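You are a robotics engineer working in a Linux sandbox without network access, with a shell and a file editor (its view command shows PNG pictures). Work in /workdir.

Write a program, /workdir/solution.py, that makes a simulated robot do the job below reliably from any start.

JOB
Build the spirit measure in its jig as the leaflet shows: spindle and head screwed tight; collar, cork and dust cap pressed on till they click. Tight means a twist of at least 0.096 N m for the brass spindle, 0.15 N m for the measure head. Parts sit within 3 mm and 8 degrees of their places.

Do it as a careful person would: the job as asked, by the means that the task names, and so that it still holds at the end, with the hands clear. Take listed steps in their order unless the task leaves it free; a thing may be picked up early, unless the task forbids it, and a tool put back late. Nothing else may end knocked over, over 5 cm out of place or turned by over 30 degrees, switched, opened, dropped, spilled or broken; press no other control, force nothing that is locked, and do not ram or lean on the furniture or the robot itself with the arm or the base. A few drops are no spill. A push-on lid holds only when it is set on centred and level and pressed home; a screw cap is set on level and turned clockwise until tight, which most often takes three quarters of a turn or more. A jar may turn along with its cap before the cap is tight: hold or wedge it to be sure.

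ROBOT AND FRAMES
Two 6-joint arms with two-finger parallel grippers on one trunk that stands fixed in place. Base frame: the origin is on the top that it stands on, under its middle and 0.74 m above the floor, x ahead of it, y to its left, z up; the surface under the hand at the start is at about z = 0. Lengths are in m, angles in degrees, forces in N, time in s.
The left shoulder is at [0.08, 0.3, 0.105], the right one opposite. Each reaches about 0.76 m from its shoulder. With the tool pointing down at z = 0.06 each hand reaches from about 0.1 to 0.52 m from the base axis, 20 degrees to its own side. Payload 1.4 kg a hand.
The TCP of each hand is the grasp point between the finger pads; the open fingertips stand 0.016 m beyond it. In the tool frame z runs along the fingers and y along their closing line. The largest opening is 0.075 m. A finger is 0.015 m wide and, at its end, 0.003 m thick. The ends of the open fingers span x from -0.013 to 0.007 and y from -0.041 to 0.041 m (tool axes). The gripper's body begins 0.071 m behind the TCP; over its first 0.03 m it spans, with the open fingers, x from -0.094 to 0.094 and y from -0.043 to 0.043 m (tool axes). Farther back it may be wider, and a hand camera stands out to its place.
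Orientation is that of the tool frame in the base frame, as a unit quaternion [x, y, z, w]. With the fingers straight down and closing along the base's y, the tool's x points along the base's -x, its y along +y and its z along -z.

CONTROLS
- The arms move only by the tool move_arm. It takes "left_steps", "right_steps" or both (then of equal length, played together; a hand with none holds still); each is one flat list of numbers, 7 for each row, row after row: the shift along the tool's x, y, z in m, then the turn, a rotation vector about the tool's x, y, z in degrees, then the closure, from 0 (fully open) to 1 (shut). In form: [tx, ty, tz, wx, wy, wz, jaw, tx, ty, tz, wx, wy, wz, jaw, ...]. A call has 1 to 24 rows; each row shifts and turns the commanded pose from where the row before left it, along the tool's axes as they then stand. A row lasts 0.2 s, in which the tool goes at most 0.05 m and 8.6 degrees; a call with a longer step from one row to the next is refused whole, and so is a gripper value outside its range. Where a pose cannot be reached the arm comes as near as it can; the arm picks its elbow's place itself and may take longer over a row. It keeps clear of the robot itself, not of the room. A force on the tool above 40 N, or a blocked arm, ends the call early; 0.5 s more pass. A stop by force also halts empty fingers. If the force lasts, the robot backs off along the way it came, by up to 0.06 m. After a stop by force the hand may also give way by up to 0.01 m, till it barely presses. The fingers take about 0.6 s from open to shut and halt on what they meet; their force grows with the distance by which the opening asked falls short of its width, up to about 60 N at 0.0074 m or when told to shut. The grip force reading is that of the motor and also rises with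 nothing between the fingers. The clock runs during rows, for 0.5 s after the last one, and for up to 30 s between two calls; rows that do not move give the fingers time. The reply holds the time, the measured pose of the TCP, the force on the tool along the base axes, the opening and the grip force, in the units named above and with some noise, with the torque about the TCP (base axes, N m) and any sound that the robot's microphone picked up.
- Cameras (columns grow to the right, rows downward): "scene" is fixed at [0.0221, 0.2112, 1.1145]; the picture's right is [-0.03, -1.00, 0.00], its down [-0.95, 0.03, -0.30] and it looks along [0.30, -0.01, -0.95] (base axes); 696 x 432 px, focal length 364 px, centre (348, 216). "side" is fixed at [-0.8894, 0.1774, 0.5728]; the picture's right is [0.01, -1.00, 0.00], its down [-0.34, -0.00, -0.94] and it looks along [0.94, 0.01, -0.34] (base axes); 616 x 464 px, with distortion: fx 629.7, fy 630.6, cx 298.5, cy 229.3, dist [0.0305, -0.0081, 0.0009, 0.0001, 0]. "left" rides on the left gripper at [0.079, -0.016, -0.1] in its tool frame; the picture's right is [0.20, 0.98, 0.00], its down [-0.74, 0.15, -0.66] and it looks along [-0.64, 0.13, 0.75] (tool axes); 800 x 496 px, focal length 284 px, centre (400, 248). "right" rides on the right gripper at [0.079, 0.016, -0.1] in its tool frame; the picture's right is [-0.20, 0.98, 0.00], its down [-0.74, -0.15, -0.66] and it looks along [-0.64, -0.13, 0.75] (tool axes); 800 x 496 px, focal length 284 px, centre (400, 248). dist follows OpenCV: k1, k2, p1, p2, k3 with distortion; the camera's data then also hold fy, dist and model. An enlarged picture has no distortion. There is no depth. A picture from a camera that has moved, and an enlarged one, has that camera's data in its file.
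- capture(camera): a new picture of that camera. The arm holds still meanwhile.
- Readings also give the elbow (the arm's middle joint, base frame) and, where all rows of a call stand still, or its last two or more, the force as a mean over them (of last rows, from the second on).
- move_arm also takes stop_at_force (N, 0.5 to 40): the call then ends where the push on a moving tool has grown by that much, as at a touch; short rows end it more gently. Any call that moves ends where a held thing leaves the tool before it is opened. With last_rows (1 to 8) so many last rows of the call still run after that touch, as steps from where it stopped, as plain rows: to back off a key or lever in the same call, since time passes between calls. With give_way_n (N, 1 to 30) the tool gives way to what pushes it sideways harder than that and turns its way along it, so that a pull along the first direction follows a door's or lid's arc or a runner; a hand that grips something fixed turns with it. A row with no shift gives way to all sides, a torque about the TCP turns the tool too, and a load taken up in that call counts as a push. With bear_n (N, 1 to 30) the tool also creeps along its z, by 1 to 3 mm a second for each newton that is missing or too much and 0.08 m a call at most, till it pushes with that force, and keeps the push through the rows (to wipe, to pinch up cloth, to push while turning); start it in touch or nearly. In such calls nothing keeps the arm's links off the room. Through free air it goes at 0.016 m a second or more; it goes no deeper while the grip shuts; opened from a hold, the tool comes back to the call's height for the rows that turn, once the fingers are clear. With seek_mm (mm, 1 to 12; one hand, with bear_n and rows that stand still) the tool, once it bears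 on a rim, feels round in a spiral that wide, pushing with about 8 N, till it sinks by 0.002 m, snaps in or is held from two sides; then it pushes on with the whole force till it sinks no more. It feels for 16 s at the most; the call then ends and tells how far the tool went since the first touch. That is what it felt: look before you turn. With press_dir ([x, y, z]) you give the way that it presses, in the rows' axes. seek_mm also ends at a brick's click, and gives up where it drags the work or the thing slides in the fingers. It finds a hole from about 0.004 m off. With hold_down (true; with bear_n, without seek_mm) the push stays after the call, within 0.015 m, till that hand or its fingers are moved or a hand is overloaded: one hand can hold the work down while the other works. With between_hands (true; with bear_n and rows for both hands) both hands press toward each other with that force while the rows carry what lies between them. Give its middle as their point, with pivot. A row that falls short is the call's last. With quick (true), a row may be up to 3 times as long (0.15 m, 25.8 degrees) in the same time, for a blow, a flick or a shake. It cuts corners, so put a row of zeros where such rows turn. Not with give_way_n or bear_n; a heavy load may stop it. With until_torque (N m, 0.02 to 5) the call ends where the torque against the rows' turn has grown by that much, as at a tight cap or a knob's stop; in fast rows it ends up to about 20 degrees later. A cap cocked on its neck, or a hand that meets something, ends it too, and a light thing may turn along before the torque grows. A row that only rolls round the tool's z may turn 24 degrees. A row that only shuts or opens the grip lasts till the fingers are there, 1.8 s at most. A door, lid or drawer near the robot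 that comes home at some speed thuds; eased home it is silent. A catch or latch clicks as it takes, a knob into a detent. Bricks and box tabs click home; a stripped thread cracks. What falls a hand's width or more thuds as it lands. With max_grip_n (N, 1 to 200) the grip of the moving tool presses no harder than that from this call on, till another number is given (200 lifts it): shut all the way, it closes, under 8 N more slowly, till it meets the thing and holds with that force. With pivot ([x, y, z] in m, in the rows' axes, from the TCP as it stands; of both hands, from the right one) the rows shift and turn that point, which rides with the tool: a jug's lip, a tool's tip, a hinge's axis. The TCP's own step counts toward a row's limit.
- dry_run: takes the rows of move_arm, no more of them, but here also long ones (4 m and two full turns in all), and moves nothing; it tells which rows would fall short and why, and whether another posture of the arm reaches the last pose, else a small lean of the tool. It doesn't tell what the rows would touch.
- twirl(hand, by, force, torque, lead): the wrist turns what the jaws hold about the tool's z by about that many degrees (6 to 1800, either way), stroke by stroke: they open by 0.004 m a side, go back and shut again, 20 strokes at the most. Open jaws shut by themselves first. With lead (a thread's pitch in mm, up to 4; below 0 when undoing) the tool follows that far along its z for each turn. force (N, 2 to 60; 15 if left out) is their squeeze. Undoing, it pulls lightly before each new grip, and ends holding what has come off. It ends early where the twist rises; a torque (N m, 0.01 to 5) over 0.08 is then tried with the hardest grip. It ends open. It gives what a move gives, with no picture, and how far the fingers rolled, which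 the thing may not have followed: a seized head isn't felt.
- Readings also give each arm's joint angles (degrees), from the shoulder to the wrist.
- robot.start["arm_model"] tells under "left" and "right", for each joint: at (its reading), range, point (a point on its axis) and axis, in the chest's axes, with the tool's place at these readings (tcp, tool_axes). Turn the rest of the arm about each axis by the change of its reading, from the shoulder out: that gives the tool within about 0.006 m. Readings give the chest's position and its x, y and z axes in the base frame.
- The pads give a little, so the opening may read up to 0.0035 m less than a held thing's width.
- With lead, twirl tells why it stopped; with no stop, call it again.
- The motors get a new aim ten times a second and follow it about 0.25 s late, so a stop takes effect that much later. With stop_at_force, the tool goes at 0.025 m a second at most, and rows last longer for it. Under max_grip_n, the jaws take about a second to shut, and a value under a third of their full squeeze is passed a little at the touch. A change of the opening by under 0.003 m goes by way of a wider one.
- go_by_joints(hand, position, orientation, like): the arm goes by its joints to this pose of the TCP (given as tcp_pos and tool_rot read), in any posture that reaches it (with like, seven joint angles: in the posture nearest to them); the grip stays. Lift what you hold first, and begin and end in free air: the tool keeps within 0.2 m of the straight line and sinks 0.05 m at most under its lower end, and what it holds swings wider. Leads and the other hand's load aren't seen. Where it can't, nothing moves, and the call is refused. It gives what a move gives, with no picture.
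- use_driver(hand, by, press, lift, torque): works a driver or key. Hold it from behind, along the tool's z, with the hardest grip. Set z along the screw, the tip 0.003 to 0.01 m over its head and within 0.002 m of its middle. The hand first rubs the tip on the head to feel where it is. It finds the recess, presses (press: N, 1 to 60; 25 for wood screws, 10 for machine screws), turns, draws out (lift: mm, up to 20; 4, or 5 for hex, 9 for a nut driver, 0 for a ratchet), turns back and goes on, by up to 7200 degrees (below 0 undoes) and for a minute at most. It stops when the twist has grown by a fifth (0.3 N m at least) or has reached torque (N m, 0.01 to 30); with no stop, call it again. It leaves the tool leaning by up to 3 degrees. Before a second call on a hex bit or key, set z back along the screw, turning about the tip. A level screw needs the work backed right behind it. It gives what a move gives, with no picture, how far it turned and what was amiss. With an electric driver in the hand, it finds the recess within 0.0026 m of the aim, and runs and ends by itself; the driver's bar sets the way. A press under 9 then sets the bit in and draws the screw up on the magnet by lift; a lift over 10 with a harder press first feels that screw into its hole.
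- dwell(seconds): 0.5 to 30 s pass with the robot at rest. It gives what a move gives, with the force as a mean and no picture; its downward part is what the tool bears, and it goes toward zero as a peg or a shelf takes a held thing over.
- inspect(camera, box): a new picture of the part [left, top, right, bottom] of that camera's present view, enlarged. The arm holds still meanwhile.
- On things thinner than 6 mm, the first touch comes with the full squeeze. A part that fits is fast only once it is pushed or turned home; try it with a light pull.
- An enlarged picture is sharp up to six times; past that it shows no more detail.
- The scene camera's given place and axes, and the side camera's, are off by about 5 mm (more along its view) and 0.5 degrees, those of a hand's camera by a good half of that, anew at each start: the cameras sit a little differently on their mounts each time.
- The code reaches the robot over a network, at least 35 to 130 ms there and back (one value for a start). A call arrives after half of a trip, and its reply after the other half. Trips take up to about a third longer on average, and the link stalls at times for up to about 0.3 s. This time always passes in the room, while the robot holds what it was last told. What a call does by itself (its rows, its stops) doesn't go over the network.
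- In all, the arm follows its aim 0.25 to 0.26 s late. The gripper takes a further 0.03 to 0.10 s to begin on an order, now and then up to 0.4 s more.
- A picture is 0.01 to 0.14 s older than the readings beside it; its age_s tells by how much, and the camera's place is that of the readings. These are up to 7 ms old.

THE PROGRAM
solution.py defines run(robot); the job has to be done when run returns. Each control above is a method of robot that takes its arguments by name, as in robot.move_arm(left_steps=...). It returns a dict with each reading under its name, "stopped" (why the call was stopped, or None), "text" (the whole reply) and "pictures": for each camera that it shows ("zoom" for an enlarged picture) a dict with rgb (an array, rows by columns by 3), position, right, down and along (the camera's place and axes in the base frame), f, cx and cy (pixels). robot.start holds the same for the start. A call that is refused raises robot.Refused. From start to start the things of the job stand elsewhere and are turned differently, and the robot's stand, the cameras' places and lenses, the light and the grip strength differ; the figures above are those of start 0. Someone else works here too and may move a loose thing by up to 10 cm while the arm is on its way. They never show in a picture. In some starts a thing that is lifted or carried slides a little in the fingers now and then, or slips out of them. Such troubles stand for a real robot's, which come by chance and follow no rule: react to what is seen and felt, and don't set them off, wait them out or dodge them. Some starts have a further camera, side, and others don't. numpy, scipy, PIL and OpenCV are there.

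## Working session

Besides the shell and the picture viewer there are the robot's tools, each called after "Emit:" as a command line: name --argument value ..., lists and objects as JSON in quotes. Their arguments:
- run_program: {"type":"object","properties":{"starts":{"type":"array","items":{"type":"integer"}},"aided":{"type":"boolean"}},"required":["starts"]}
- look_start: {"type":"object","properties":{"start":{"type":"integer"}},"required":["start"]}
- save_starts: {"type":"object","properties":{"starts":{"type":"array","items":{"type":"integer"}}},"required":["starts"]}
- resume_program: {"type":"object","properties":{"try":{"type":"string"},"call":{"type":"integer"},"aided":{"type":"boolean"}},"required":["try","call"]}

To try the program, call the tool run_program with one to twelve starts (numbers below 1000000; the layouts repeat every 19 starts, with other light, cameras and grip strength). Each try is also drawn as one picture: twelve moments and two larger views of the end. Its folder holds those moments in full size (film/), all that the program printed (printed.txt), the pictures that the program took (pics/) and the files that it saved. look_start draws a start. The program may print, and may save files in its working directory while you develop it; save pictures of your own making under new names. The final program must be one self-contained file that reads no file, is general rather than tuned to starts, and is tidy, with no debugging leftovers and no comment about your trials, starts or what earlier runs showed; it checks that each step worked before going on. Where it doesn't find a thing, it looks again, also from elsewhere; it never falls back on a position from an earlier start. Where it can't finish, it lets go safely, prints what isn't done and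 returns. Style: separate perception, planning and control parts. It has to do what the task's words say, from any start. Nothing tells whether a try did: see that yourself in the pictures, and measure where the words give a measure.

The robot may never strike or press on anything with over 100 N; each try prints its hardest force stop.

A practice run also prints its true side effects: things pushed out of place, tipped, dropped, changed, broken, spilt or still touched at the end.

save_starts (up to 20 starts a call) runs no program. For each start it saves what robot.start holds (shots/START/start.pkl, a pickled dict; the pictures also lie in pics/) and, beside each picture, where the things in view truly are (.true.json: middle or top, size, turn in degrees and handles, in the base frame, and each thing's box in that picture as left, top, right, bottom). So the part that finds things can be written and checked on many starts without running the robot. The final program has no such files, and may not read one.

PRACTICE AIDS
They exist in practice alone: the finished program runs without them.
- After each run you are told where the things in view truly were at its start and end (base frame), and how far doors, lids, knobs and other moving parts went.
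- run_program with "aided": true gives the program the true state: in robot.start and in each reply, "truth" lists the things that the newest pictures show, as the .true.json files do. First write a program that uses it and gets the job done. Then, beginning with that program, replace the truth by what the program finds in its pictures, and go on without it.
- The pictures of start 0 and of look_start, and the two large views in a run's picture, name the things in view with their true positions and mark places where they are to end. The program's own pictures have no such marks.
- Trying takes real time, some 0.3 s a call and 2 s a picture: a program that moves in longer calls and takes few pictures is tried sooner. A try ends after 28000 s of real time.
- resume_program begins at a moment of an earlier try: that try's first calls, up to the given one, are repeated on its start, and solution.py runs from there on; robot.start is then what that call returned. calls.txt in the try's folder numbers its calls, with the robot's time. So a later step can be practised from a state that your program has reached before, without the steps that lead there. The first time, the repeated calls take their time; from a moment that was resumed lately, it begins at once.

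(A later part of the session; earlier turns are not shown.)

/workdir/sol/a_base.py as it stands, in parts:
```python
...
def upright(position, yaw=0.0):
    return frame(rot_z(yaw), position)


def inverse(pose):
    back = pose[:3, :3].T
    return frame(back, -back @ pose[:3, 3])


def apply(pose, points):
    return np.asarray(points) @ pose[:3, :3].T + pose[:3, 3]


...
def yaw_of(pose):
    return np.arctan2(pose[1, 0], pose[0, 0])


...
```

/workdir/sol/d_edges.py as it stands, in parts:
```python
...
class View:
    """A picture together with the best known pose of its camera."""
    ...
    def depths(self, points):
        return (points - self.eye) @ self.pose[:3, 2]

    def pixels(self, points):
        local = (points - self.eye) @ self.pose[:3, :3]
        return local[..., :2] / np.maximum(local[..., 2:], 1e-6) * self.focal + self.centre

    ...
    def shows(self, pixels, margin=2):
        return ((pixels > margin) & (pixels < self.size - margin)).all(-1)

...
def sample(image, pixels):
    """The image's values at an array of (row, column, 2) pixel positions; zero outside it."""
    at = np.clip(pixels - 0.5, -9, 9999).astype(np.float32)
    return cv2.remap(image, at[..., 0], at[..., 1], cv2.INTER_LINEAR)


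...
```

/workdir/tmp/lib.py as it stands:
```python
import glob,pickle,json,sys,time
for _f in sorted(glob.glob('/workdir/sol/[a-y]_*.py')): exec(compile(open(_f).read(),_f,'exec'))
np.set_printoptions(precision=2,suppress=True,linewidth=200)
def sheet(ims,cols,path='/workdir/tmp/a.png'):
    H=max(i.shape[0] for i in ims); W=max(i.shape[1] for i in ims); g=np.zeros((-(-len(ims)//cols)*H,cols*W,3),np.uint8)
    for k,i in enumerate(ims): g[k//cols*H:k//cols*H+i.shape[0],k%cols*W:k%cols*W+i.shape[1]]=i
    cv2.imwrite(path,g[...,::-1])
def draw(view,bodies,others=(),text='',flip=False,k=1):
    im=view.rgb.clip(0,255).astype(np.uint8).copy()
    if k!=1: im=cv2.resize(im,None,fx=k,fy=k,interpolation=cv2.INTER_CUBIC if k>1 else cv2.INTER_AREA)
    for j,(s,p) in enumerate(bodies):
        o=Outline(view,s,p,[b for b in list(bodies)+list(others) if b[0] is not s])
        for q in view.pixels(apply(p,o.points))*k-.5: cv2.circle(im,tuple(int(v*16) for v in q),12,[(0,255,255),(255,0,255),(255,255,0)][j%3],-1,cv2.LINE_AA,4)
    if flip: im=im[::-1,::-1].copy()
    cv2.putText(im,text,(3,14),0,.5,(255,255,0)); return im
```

```bash
cd /workdir; cat > tmp/col1.py <<'E'
exec(open('tmp/lib.py').read())
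L=pickle.load(open('tmp/layouts.pkl','rb'))
def feat(rgb):
    l=np.log(rgb+6); return np.stack([l[...,0]-l[...,1],l[...,2]-l[...,1],l.mean(-1)],-1)
R=[]
for s in range(38):
    d=pickle.load(open(f'shots/{s}/start.pkl','rb')); v=View(d['pictures']['scene']); F=feat(cv2.GaussianBlur(v.rgb,(0,0),.7)); T=L[s%19]
    P=np.array([t['centre'] for n,t in T.items() if n!='leaflet']); a=np.linspace(0,6.28,20)
    Q=(P[:,None]*[1,1,0]+.04*np.stack([np.cos(a),np.sin(a),0*a],1)); px=v.pixels(Q); f=sample(F,px)[v.shows(px)]; t=np.median(f,0)
    if 'leaflet' not in T: continue
    l=T['leaflet']; X=upright([*l['centre'][:2],0],np.radians(l['yaw'])); u,w=np.meshgrid(np.linspace(-.2,.2,30),np.linspace(.05,.95,20))
    px=v.pixels(apply(X,np.stack([u,-.09+.17*w,.265*w],-1))); g=sample(F,px)[v.shows(px)]; g=g[g[:,2]>np.percentile(g[:,2],50)]
    b=F[(F[...,1]-F[...,0]>.6)&(F[...,1]>.2)]
    h=[]
    for k in SIDES:
        G=feat(View(d['pictures'][k]).rgb)[:200].reshape(-1,3); h+=list(np.median(G,0))
    R.append(np.r_[t,np.median(g,0)-t,np.median(b,0)-t,h])
R=np.array(R); print(R[::2]); print(R.mean(0),R.std(0),R.min(0),R.max(0),sep='\n')
E
python tmp/col1.py
```

```text
[[ 0.08 -0.14  5.18 -0.02  0.09  0.23 -0.4   0.55 -0.85  0.09 -0.14  5.27  0.09 -0.17  5.21]
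 [ 0.05 -0.15  5.16 -0.02  0.09  0.26 -0.37  0.54 -1.13  0.09 -0.15  5.05  0.06 -0.14  5.11]
 [ 0.03 -0.1   5.21 -0.02  0.08  0.2  -0.37  0.54 -0.62  0.05 -0.1   5.    0.09 -0.14  5.04]
 [ 0.07 -0.12  5.09 -0.02  0.08  0.2  -0.34  0.52 -0.93  0.1  -0.15  5.22  0.03 -0.13  5.11]
 [ 0.05 -0.16  4.99 -0.02  0.09  0.22 -0.39  0.55 -0.61  0.07 -0.17  4.96  0.08 -0.16  4.96]
 [ 0.06 -0.16  5.01 -0.02  0.09  0.18 -0.43  0.57 -0.67  0.09 -0.18  5.01  0.09 -0.16  5.03]
 [ 0.03 -0.13  4.94 -0.02  0.08  0.29 -0.41  0.56 -0.8   0.11 -0.15  4.99  0.08 -0.15  5.17]
 [ 0.09 -0.15  4.99 -0.02  0.08  0.24 -0.34  0.52 -1.14  0.06 -0.13  5.24  0.03 -0.13  4.98]
 [ 0.07 -0.15  5.15 -0.02  0.09  0.16 -0.38  0.54 -0.63  0.14 -0.16  4.46  0.05 -0.15  5.19]
 [ 0.11 -0.18  5.06 -0.02  0.09  0.2  -0.49  0.61 -0.81  0.12 -0.17  5.31  0.09 -0.17  5.19]
 [ 0.06 -0.15  5.15 -0.02  0.08  0.2  -0.54  0.58 -0.85  0.08 -0.16  5.05  0.1  -0.17  5.12]
 [ 0.12 -0.22  5.17 -0.02  0.09  0.17 -0.41  0.56 -0.62  0.1  -0.18  5.09  0.09 -0.21  5.01]
 [ 0.08 -0.14  5.15 -0.02  0.09  0.22 -0.44  0.58 -0.85  0.07 -0.12  5.04  0.05 -0.12  5.17]
 [ 0.07 -0.13  5.01 -0.02  0.1   0.24 -0.44  0.58 -0.68  0.04 -0.16  4.81  0.1  -0.15  4.97]
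 [ 0.05 -0.11  5.15 -0.02  0.09  0.21 -0.44  0.58 -0.7   0.03 -0.11  5.05  0.02 -0.09  4.82]
 [ 0.02 -0.08  5.06 -0.02  0.08  0.23 -0.39  0.55 -0.84  0.06 -0.12  4.98  0.05 -0.1   5.23]
 [ 0.06 -0.14  5.09 -0.02  0.08  0.27 -0.31  0.5  -0.9   0.08 -0.18  5.18  0.08 -0.16  4.92]
 [ 0.07 -0.13  5.13 -0.02  0.09  0.13 -0.41  0.57 -0.7   0.08 -0.12  4.48  0.07 -0.16  4.83]]
[ 0.07 -0.15  5.09 -0.02  0.09  0.21   nan   nan   nan  0.08 -0.16  5.05  0.07 -0.16  4.99]
[0.03 0.04 0.1  0.01 0.   0.05  nan  nan  nan 0.03 0.04 0.19 0.02 0.03 0.22]
[ 0.   -0.24  4.91 -0.06  0.08  0.08   nan   nan   nan  0.01 -0.25  4.46  0.02 -0.21  4.37]
[ 0.15 -0.08  5.38 -0.02  0.1   0.29   nan   nan   nan  0.15 -0.09  5.48  0.11 -0.09  5.34]
numpy/_core/fromnumeric.py:3860: RuntimeWarning: Mean of empty slice.
  return _methods._mean(a, axis=axis, dtype=dtype,
numpy/_core/_methods.py:136: RuntimeWarning: invalid value encountered in divide
  ret = um.true_divide(
```

```bash
cd /workdir; cat > sol/e_find.py <<'E'

# Colours as log(red / green), log(blue / green) and log brightness, all less the table's: for each
# material one or more rows of three means and three standard deviations.
TABLE_COLOUR = np.array([0.075, -0.15, 5.05])
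COLOURS = {
    'table': [(0, 0, 0, .02, .025, .2), (0, 0, -.5, .03, .04, .3)],
    'paper': [(-.02, .09, .2, .02, .025, .18)],
    'blue': [(-.45, .56, -.9, .2, .14, .45)],
    'wood': [(.3, -.25, -.55, .08, .1, .3)],
    'black': [(-.05, .15, -1.7, .06, .07, .45)],
    'steel': [(-.03, .12, -.3, .035, .06, .45)],
    'chrome': [(-.04, .14, -.3, .035, .06, .5)],
    'glass': [(-.12, .1, -.3, .04, .05, .25)],
    'brass': [(.22, -.9, -.6, .1, .35, .45)],
    'yellow': [(.16, -1.1, -.3, .07, .4, .35)],
    'copper': [(.6, -.55, -.6, .2, .3, .45)],
    'cork': [(.25, -.2, -.5, .12, .15, .35)],
    'red': [(1.1, .1, -.8, .3, .15, .3)],
    'green': [(-.8, -.35, -.9, .25, .15, .3)],
}


class Colours:
    """For each pixel of a view, how much it looks like each material rather than like the table."""

    def __init__(self, view, blind=None):
        self.view = view
        self.seen = np.ones(view.rgb.shape[:2], np.float32) if blind is None else 1 - blind.astype(np.float32)
        light = np.log(cv2.GaussianBlur(view.rgb, (0, 0), 0.7) + 6)
        features = np.dstack([light[..., 0] - light[..., 1], light[..., 2] - light[..., 1], light.mean(2)])
        self.features = features - self._table_colour(features).astype(np.float32)
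        self._table = self._density('table')
        self._maps = {'table': self._table / (self._table + 3)}

    def _table_colour(self, features):
        samples = features[::4, ::4][self.seen[::4, ::4] > 0]
        colour = TABLE_COLOUR
        for width in (.06, .05, .04, .03, .02, .02):
            weights = np.exp(-0.5 * (((samples - colour) / [width, width, .3]) ** 2).sum(1))
            colour = (weights @ samples + colour) / (weights.sum() + 1)
        return colour

    def _density(self, material):
        total = 0
        for row in np.array(COLOURS[material], np.float32):
            distance = (((self.features - row[:3]) / row[3:]) ** 2).sum(2)
            total = total + (1 + distance / 12) ** -7.5 / (15.7 * row[3:].prod() * len(COLOURS[material]))
        return total

    def likeness(self, material):
        if material not in self._maps:
            density = self._density(material)
            self._maps[material] = density / (density + 0.5 * self._table + 0.1 + 0.003 * density.max())
        return self._maps[material]


def level_grid(half_x, half_y, height, step):
    x, y = np.meshgrid(np.linspace(-half_x, half_x, int(2 * half_x / step) + 1),
                       np.linspace(-half_y, half_y, int(2 * half_y / step) + 1))
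    return np.stack([x.ravel(), y.ravel(), np.full(x.size, height)], 1)


def level_border(half_x, half_y, height, step):
    grid = level_grid(half_x, half_y, height, step)
    return grid[(abs(grid[:, 0]) > half_x - 1e-6) | (abs(grid[:, 1]) > half_y - 1e-6)]


def leaflet_face(across, up):
    """Points of the leaflet's leaning board; across in metres, up as a share of its height."""
    across, up = (a.ravel() for a in np.meshgrid(across, up))
    return np.stack([across, -0.09 + 0.17 * up, 0.265 * up], 1)


# A pattern lists (points, material, weight, level): a point adds weight * (likeness - level).
JIG_PATTERN = [(level_grid(.061, .036, .004, .017), 'blue', 1.0, .5),
               (level_border(.072, .047, .004, .014), 'blue', -0.7, .0),
               (level_border(.08, .055, 0, .02), 'table', 0.7, .6)]
LEAFLET_PATTERN = [(leaflet_face(np.linspace(-.2, .2, 11), np.linspace(.03, .97, 8)), 'paper', 1.0, .35),
                   (leaflet_face([-.225, .225], np.linspace(.05, .95, 8)), 'paper', -0.5, .0),
                   (leaflet_face(np.linspace(-.2, .2, 11), [1.06]), 'paper', -0.5, .0),
                   (level_grid(.2, 0, 0, .04) + [0, -.11, 0], 'table', 1.0, .5)]
REST_PATTERN = [(level_grid(.072, 0, .01, .006) + [0, side * .011, 0], 'wood', 1.0, .2) for side in (-1, 1)] + \
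               [(level_grid(0, .027, .004, .006) + [side * .068, 0, 0], 'wood', 1.0, .2) for side in (-1, 1)]


def pattern_scores(sights, pattern, places):
    """How well the pattern matches at each (x, y, yaw), as a share of a perfect match in one view."""
    cos, sin = np.cos(places[:, 2:]), np.sin(places[:, 2:])
    scores, perfect = np.zeros(len(places)), 0.0
    for points, material, weight, level in pattern:
        x, y, z = points.T
        perfect += len(points) * max(weight, 0) * (1 - level)
        for colours in sights:
            gain = (colours.likeness(material) - level) * colours.seen * weight
            for k in range(0, len(places), 8000):
                part = slice(k, k + 8000)
                world = np.stack(np.broadcast_arrays(places[part, :1] + cos[part] * x - sin[part] * y,
                                                     places[part, 1:2] + sin[part] * x + cos[part] * y, z), -1)
                scores[part] += sample(gain, colours.view.pixels(world)).sum(1)
    return scores / perfect


def find_pattern(sights, pattern, spots, yaws, step):
    """The best level pose of a pattern near any of the spots, and its score."""
    if not len(spots):
        return None, 0.0
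    places = np.c_[np.repeat(spots[:, :2], len(yaws), 0), np.tile(yaws, len(spots))]
    best = places[np.argmax(pattern_scores(sights, pattern, places))]
    around = np.stack(np.meshgrid(*[np.arange(-2, 3)] * 3), -1).reshape(-1, 3) * [step, step, yaws[1] - yaws[0]]
    for size in (0.5, 0.25, 0.25, 0.12, 0.06):
        places = best + around * size
        scores = pattern_scores(sights, pattern, places)
        best = places[np.argmax(scores)]
    return upright([best[0], best[1], 0], best[2]), scores.max()


def work_area(step, around=None, reach=None):
    """A grid over the part of the table where things may stand, or over a disc of it."""
    if around is None:
        return level_grid(0.46, 0.78, 0, step) + [0.4, 0, 0]
    grid = level_grid(reach, reach, 0, step)
    return grid[np.linalg.norm(grid, axis=1) <= reach] + [around[0], around[1], 0]


def spots_showing(sights, materials, spots, height, radius):
    """Those spots that have one of the materials within the radius in some view."""
    keep = np.zeros(len(spots), bool)
    for colours in sights:
        view = colours.view
        like = np.max([colours.likeness(m) for m in materials], 0) * colours.seen
        distance = cv2.distanceTransform((like < 0.6).astype(np.uint8), cv2.DIST_L2, 3)
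        points = spots + UP * height
        pixels = view.pixels(points)
        inside = view.shows(pixels) & (view.depths(points) > 0.03)
        column, row = pixels[inside].astype(int).T
        keep[inside] |= distance[row, column] <= radius * view.focal / view.depths(points[inside])
    return spots[keep]


def find_jig(sights, around=None, reach=None):
    spots = spots_showing(sights, ['blue'], work_area(8 * MM, around, reach), 10 * MM, 8 * MM)
    pose, score = find_pattern(sights, JIG_PATTERN, spots, np.arange(0, 180, 10) * DEG, 8 * MM)
    return pose if score > 0.45 else None


def find_leaflet(sights):
    spots = spots_showing(sights, ['paper'], work_area(25 * MM), 0.05, 0.15)
    pose, score = find_pattern(sights, LEAFLET_PATTERN, spots, np.arange(-190, 11, 8) * DEG, 25 * MM)
    return pose if score > 0.12 else None


def find_rest(sights, around=None, reach=None):
    spots = spots_showing(sights, ['wood'], work_area(6 * MM, around, reach), 10 * MM, 14 * MM)
    pose, score = find_pattern(sights, REST_PATTERN, spots, np.arange(0, 180, 6) * DEG, 6 * MM)
    return pose if score > 0.25 else None

E
cat > tmp/t1.py <<'E'
exec(open('tmp/lib.py').read())
L=pickle.load(open('tmp/layouts.pkl','rb'))
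for s in range(38):
    d=pickle.load(open(f'shots/{s}/start.pkl','rb')); t0=time.time(); c=Colours(View(d['pictures']['scene'])); T=L[s%19]
    j,js=find_pattern([c],JIG_PATTERN,spots_showing([c],['blue'],work_area(.008),.01,.008),np.arange(0,180,10)*DEG,.008)
    l,ls=find_pattern([c],LEAFLET_PATTERN,spots_showing([c],['paper'],work_area(.025),.05,.15),np.arange(-190,11,8)*DEG,.025)
    t=T.get('leaflet',dict(centre=[0,0],yaw=0))
    print(s,'jig %.2f'%js,None if j is None else (j[:2,3].round(3).tolist(),round(yaw_of(j)/DEG)),'leaf %.2f'%ls,((l[:2,3]-t['centre'][:2])*1000).round(),round(yaw_of(l)/DEG-t['yaw']),'t %.1f'%(time.time()-t0))
E
python tmp/t1.py
```

```text
0 jig 0.82 ([0.392, 0.172], 46) leaf 0.61 [ 5. 19.] -4 t 0.3
1 jig 0.67 ([0.368, -0.206], 135) leaf 0.41 [  4. -15.] 0 t 0.2
2 jig 0.77 ([0.394, -0.168], 136) leaf 0.66 [-8. 12.] 0 t 0.3
3 jig 0.84 ([0.318, -0.164], 90) leaf 0.66 [ -8. -22.] 2 t 0.3
4 jig 0.93 ([0.316, -0.054], 90) leaf 0.57 [  9. -12.] 6 t 0.3
5 jig 0.72 ([0.257, -0.221], 89) leaf 0.40 [-6. 10.] 0 t 0.2
6 jig 0.85 ([0.411, -0.178], 135) leaf 0.61 [  5. -29.] 2 t 0.2
7 jig 0.86 ([0.4, -0.158], 135) leaf 0.67 [ 24. -51.] 221 t 0.3
8 jig 0.91 ([0.308, -0.14], 91) leaf 0.49 [-14.  20.] 0 t 0.3
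9 jig 0.94 ([0.282, -0.055], 136) leaf 0.63 [-2. -1.] 219 t 0.3
10 jig 0.87 ([0.322, -0.156], 91) leaf 0.66 [-17. -14.] 3 t 0.3
11 jig 0.72 ([0.396, 0.164], 44) leaf 0.45 [ -4. -15.] 1 t 0.2
12 jig 0.95 ([0.411, -0.167], 135) leaf 0.64 [ 37. -38.] 227 t 0.3
13 jig 0.95 ([0.318, -0.143], 91) leaf 0.52 [-11.  38.] 1 t 0.2
14 jig 0.69 ([0.398, 0.159], 45) leaf 0.53 [ -2. -12.] 2 t 0.2
15 jig 0.92 ([0.441, 0.016], 1) leaf 0.54 [ 87. -17.] -128 t 0.3
16 jig 0.79 ([0.315, 0.258], 90) leaf 0.71 [636. 233.] -89 t 0.3
17 jig 0.89 ([0.392, 0.175], 46) leaf 0.67 [-0. -6.] 2 t 0.3
18 jig 0.95 ([0.325, 0.098], 44) leaf 0.64 [-26.   9.] 0 t 0.2
19 jig 0.62 ([0.396, 0.177], 45) leaf 0.62 [-7. -1.] 2 t 0.2
20 jig 0.71 ([0.368, -0.207], 135) leaf 0.44 [ 74. -29.] 17 t 0.2
21 jig 0.59 ([0.403, -0.167], 135) leaf 0.51 [ 3. 11.] 0 t 0.3
22 jig 0.84 ([0.308, -0.145], 90) leaf 0.59 [-23.  27.] -11 t 0.3
23 jig 0.93 ([0.325, -0.056], 91) leaf 0.53 [  1. -12.] 1 t 0.3
24 jig 0.75 ([0.265, -0.244], 90) leaf 0.52 [-112. -195.] 92 t 0.3
25 jig 0.91 ([0.401, -0.166], 135) leaf 0.65 [-21.  -5.] -139 t 0.3
26 jig 0.84 ([0.404, -0.168], 135) leaf 0.64 [23.  1.] 227 t 0.3
27 jig 0.91 ([0.315, -0.146], 90) leaf 0.61 [-13.   4.] 2 t 0.3
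28 jig 0.92 ([0.305, -0.057], 135) leaf 0.64 [31. 16.] 216 t 0.2
29 jig 0.83 ([0.312, -0.15], 89) leaf 0.66 [-17.  -3.] 3 t 0.3
30 jig -0.03 ([0.421, 0.182], 139) leaf 0.60 [ 5. 29.] 0 t 0.3
31 jig 0.93 ([0.394, -0.173], 134) leaf 0.63 [ 56. -78.] 226 t 0.2
32 jig 0.94 ([0.317, -0.148], 89) leaf 0.57 [-8.  4.] 4 t 0.2
33 jig 0.75 ([0.407, 0.174], 46) leaf 0.66 [-11.  13.] 0 t 0.2
34 jig 0.83 ([0.454, 0.004], 0) leaf 0.60 [-88. 115.] 183 t 0.2
35 jig 0.84 ([0.301, 0.251], 90) leaf 0.63 [609. 230.] -88 t 0.3
36 jig 0.93 ([0.401, 0.172], 46) leaf 0.63 [-10.   4.] -1 t 0.3
37 jig 0.73 ([0.343, 0.104], 44) leaf 0.30 [-496. -270.] 108 t 0.2
```

```bash
cd /workdir; cat > tmp/t2.py <<'E'
exec(open('tmp/lib.py').read())
L=pickle.load(open('tmp/layouts.pkl','rb')); ims=[]
for s in (9,7,12,17):
    d=pickle.load(open(f'shots/{s}/start.pkl','rb')); v=View(d['pictures']['scene']); t=L[s%19]['leaflet']; c=Colours(v)
    X=upright([*t['centre'][:2],0],np.radians(t['yaw'])); P=leaflet_face(np.linspace(-.25,.25,501),np.linspace(1.2,-.2,281)).reshape(281,501,3)
    px=v.pixels(apply(X,P)); ims+=[sample(v.rgb,px).astype(np.uint8),(np.dstack([sample(c.likeness(m),px) for m in('paper','table','blue')])*255).astype(np.uint8)]
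sheet(ims,2)
E
rm -f tmp/a.png; python tmp/t2.py
```

```text
(no output)
```

View /workdir/tmp/a.png

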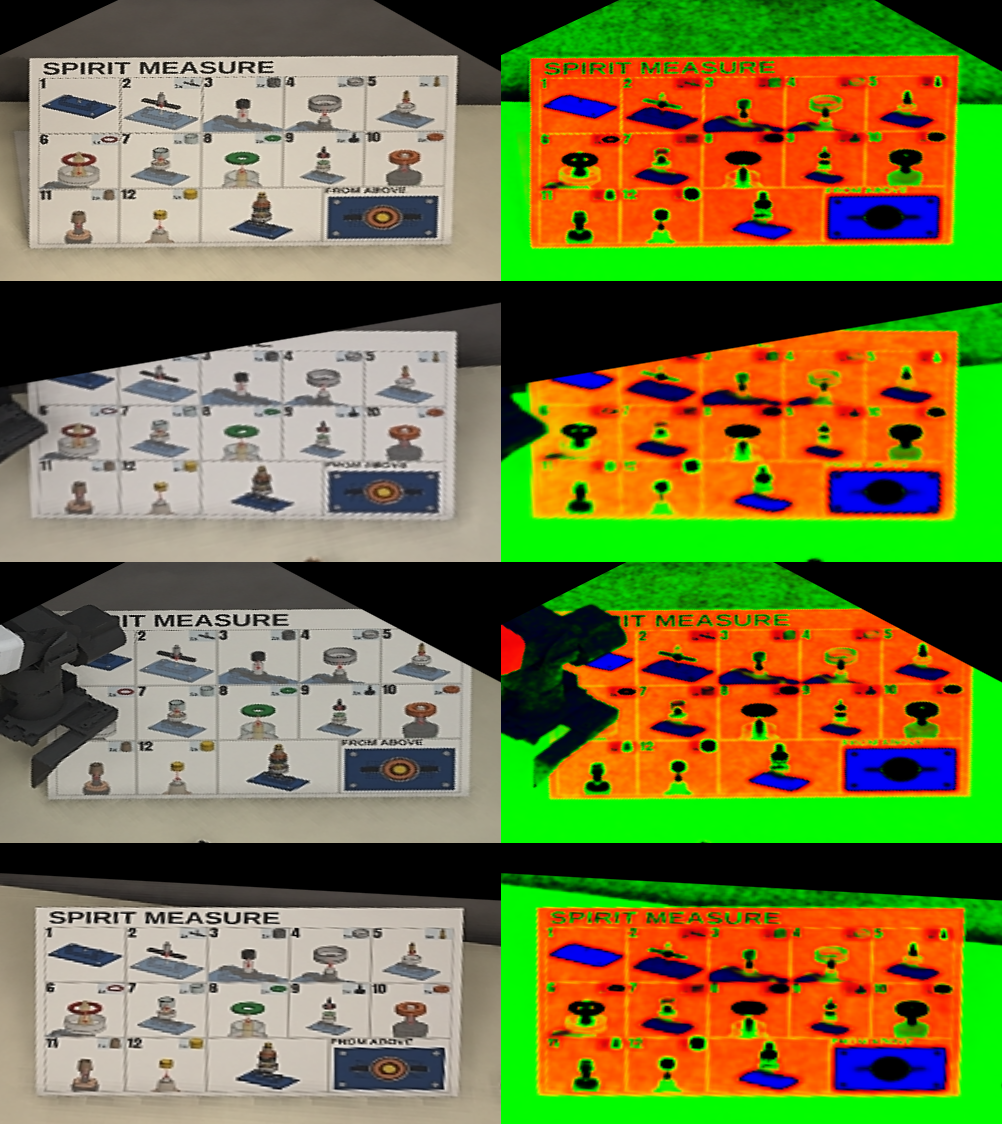

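```bash
cd /workdir; python - <<'E'
import re
p='sol/e_find.py'; s=open(p).read()
s=s.replace("-0.09 + 0.17 * up, 0.265 * up","-0.09 + 0.16 * up, 0.26 * up")
a=s.index("LEAFLET_PATTERN = "); b=s.index("REST_PATTERN = ")
s=s[:a]+'''LEAFLET_PATTERN = [(leaflet_face(np.linspace(-.2, .2, 11), np.linspace(.33, .95, 6)), 'paper', 1.0, .3),
                   (leaflet_face(np.linspace(-.2, .06, 8), [.04, .18]), 'paper', 1.0, .3),
                   (leaflet_face([.09, .103, .167, .18], [.06, .13, .2]), 'blue', 2.0, .2),
                   (leaflet_face([-.225, .225], np.linspace(.05, .95, 8)), 'paper', -0.5, .0),
                   (level_grid(.2, 0, 0, .04) + [0, -.107, 0], 'table', 1.5, .6)]
'''+s[b:]
s=s.replace("self._table / (self._table + 3)","self._table / (self._table + 6)")
s=s.replace('''def find_leaflet(sights):
    spots = spots_showing(sights, ['paper'], work_area(25 * MM), 0.05, 0.15)
    pose, score = find_pattern(sights, LEAFLET_PATTERN, spots, np.arange(-190, 11, 8) * DEG, 25 * MM)''','''def find_leaflet(sights, jig):
    """The leaflet, which stands beyond the jig and faces it."""
    away = jig[:3, 1] * np.sign(jig[:3, 1] @ jig[:3, 3])
    spots = work_area(15 * MM, jig[:3, 3] + 0.33 * away, 0.22)
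    yaws = np.arctan2(-away[0], away[1]) + np.arange(-25, 26, 5) * DEG
    pose, score = find_pattern(sights, LEAFLET_PATTERN, spots, yaws, 15 * MM)''')
open(p,'w').write(s)
E
cat > tmp/t1.py <<'E'
exec(open('tmp/lib.py').read())
L=pickle.load(open('tmp/layouts.pkl','rb'))
for s in range(38):
    d=pickle.load(open(f'shots/{s}/start.pkl','rb')); t0=time.time(); c=Colours(View(d['pictures']['scene'])); T=L[s%19]
    j=find_jig([c])
    if j is None: print(s,'nojig'); continue
    l=find_leaflet([c],j)
    t=T.get('leaflet',dict(centre=[0,0],yaw=0))
    print(s,(apply(inverse(upright([*t['centre'][:2],0],t['yaw']*DEG)),l[:3,3])[:2]*1000).round(),round(yaw_of(l)/DEG-t['yaw']),'%.2f'%pattern_scores([c],LEAFLET_PATTERN,np.array([[*l[:2,3],yaw_of(l)]]))[0],apply(inverse(l),j[:3,3])[:2],end=' | ' if s%2==0 else '\n')
E
python tmp/t1.py
```

```text
0 [  7. -16.] 2 0.82 [ 0.1  -0.29] | 1 [17. -8.] 1 0.50 [-0.06 -0.29]
2 [  1. -11.] 1 0.81 [-0.07 -0.29] | 3 [21. -4.] 3 0.69 [ 0.06 -0.3 ]
4 [ 12. -13.] 4 0.77 [ 0.06 -0.27] | 5 [-32. -13.] 0 0.47 [-0.03 -0.28]
6 [31. -9.] 2 0.77 [-0.17 -0.25] | 7 [ 3. -2.] 1 0.77 [ 0.11 -0.3 ]
8 [ -0. -20.] 4 0.48 [-0.   -0.28] | 9 [ -4. -18.] 4 0.82 [-0.01 -0.3 ]
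10 [17. -0.] 1 0.81 [ 0.07 -0.3 ] | 11 [16. -9.] 1 0.60 [ 0.02 -0.28]
12 [22.  2.] 2 0.72 [ 0.04 -0.33] | 13 [-7. -1.] -1 0.71 [ 0.07 -0.28]
14 [15. -7.] 0 0.70 [ 0.06 -0.23] | 15 [ 2. -7.] 1 0.63 [-0.05 -0.3 ]
16 [641. 234.] -87 0.82 [-0.04 -0.32] | 17 [ -4. -18.] -1 0.80 [ 0.03 -0.25]
18 [ -1. -14.] 1 0.80 [-0.01 -0.3 ] | 19 [  7. -21.] 3 0.70 [ 0.09 -0.29]
20 [20. -9.] 1 0.65 [-0.06 -0.29] | 21 [15. -7.] 0 0.65 [-0.08 -0.29]
22 [ -4. -18.] 2 0.66 [ 0.07 -0.3 ] | 23 [13. -2.] 5 0.61 [ 0.06 -0.28]
24 [-22.  -7.] -1 0.35 [-0.01 -0.28] | 25 [17. -7.] 2 0.79 [-0.17 -0.25]
26 [13. -6.] 0 0.79 [ 0.12 -0.3 ] | 27 [-4. -8.] 1 0.74 [ 0.02 -0.28]
28 [18.  4.] 3 0.83 [-0.01 -0.31] | 29 [13. -9.] 2 0.83 [ 0.06 -0.31]
30 nojig
31 [ 16. -16.] 0 0.72 [ 0.05 -0.32]
32 [-3. -7.] 2 0.65 [ 0.06 -0.27] | 33 [-2. -6.] 1 0.82 [ 0.06 -0.24]
34 [ 13. -23.] 4 0.44 [-0.06 -0.29] | 35 [628. 235.] -91 0.79 [-0.01 -0.33]
36 [  3. -10.] 1 0.75 [ 0.01 -0.25] | 37 [-2. -3.] 0 0.52 [-0.02 -0.3 ]
```

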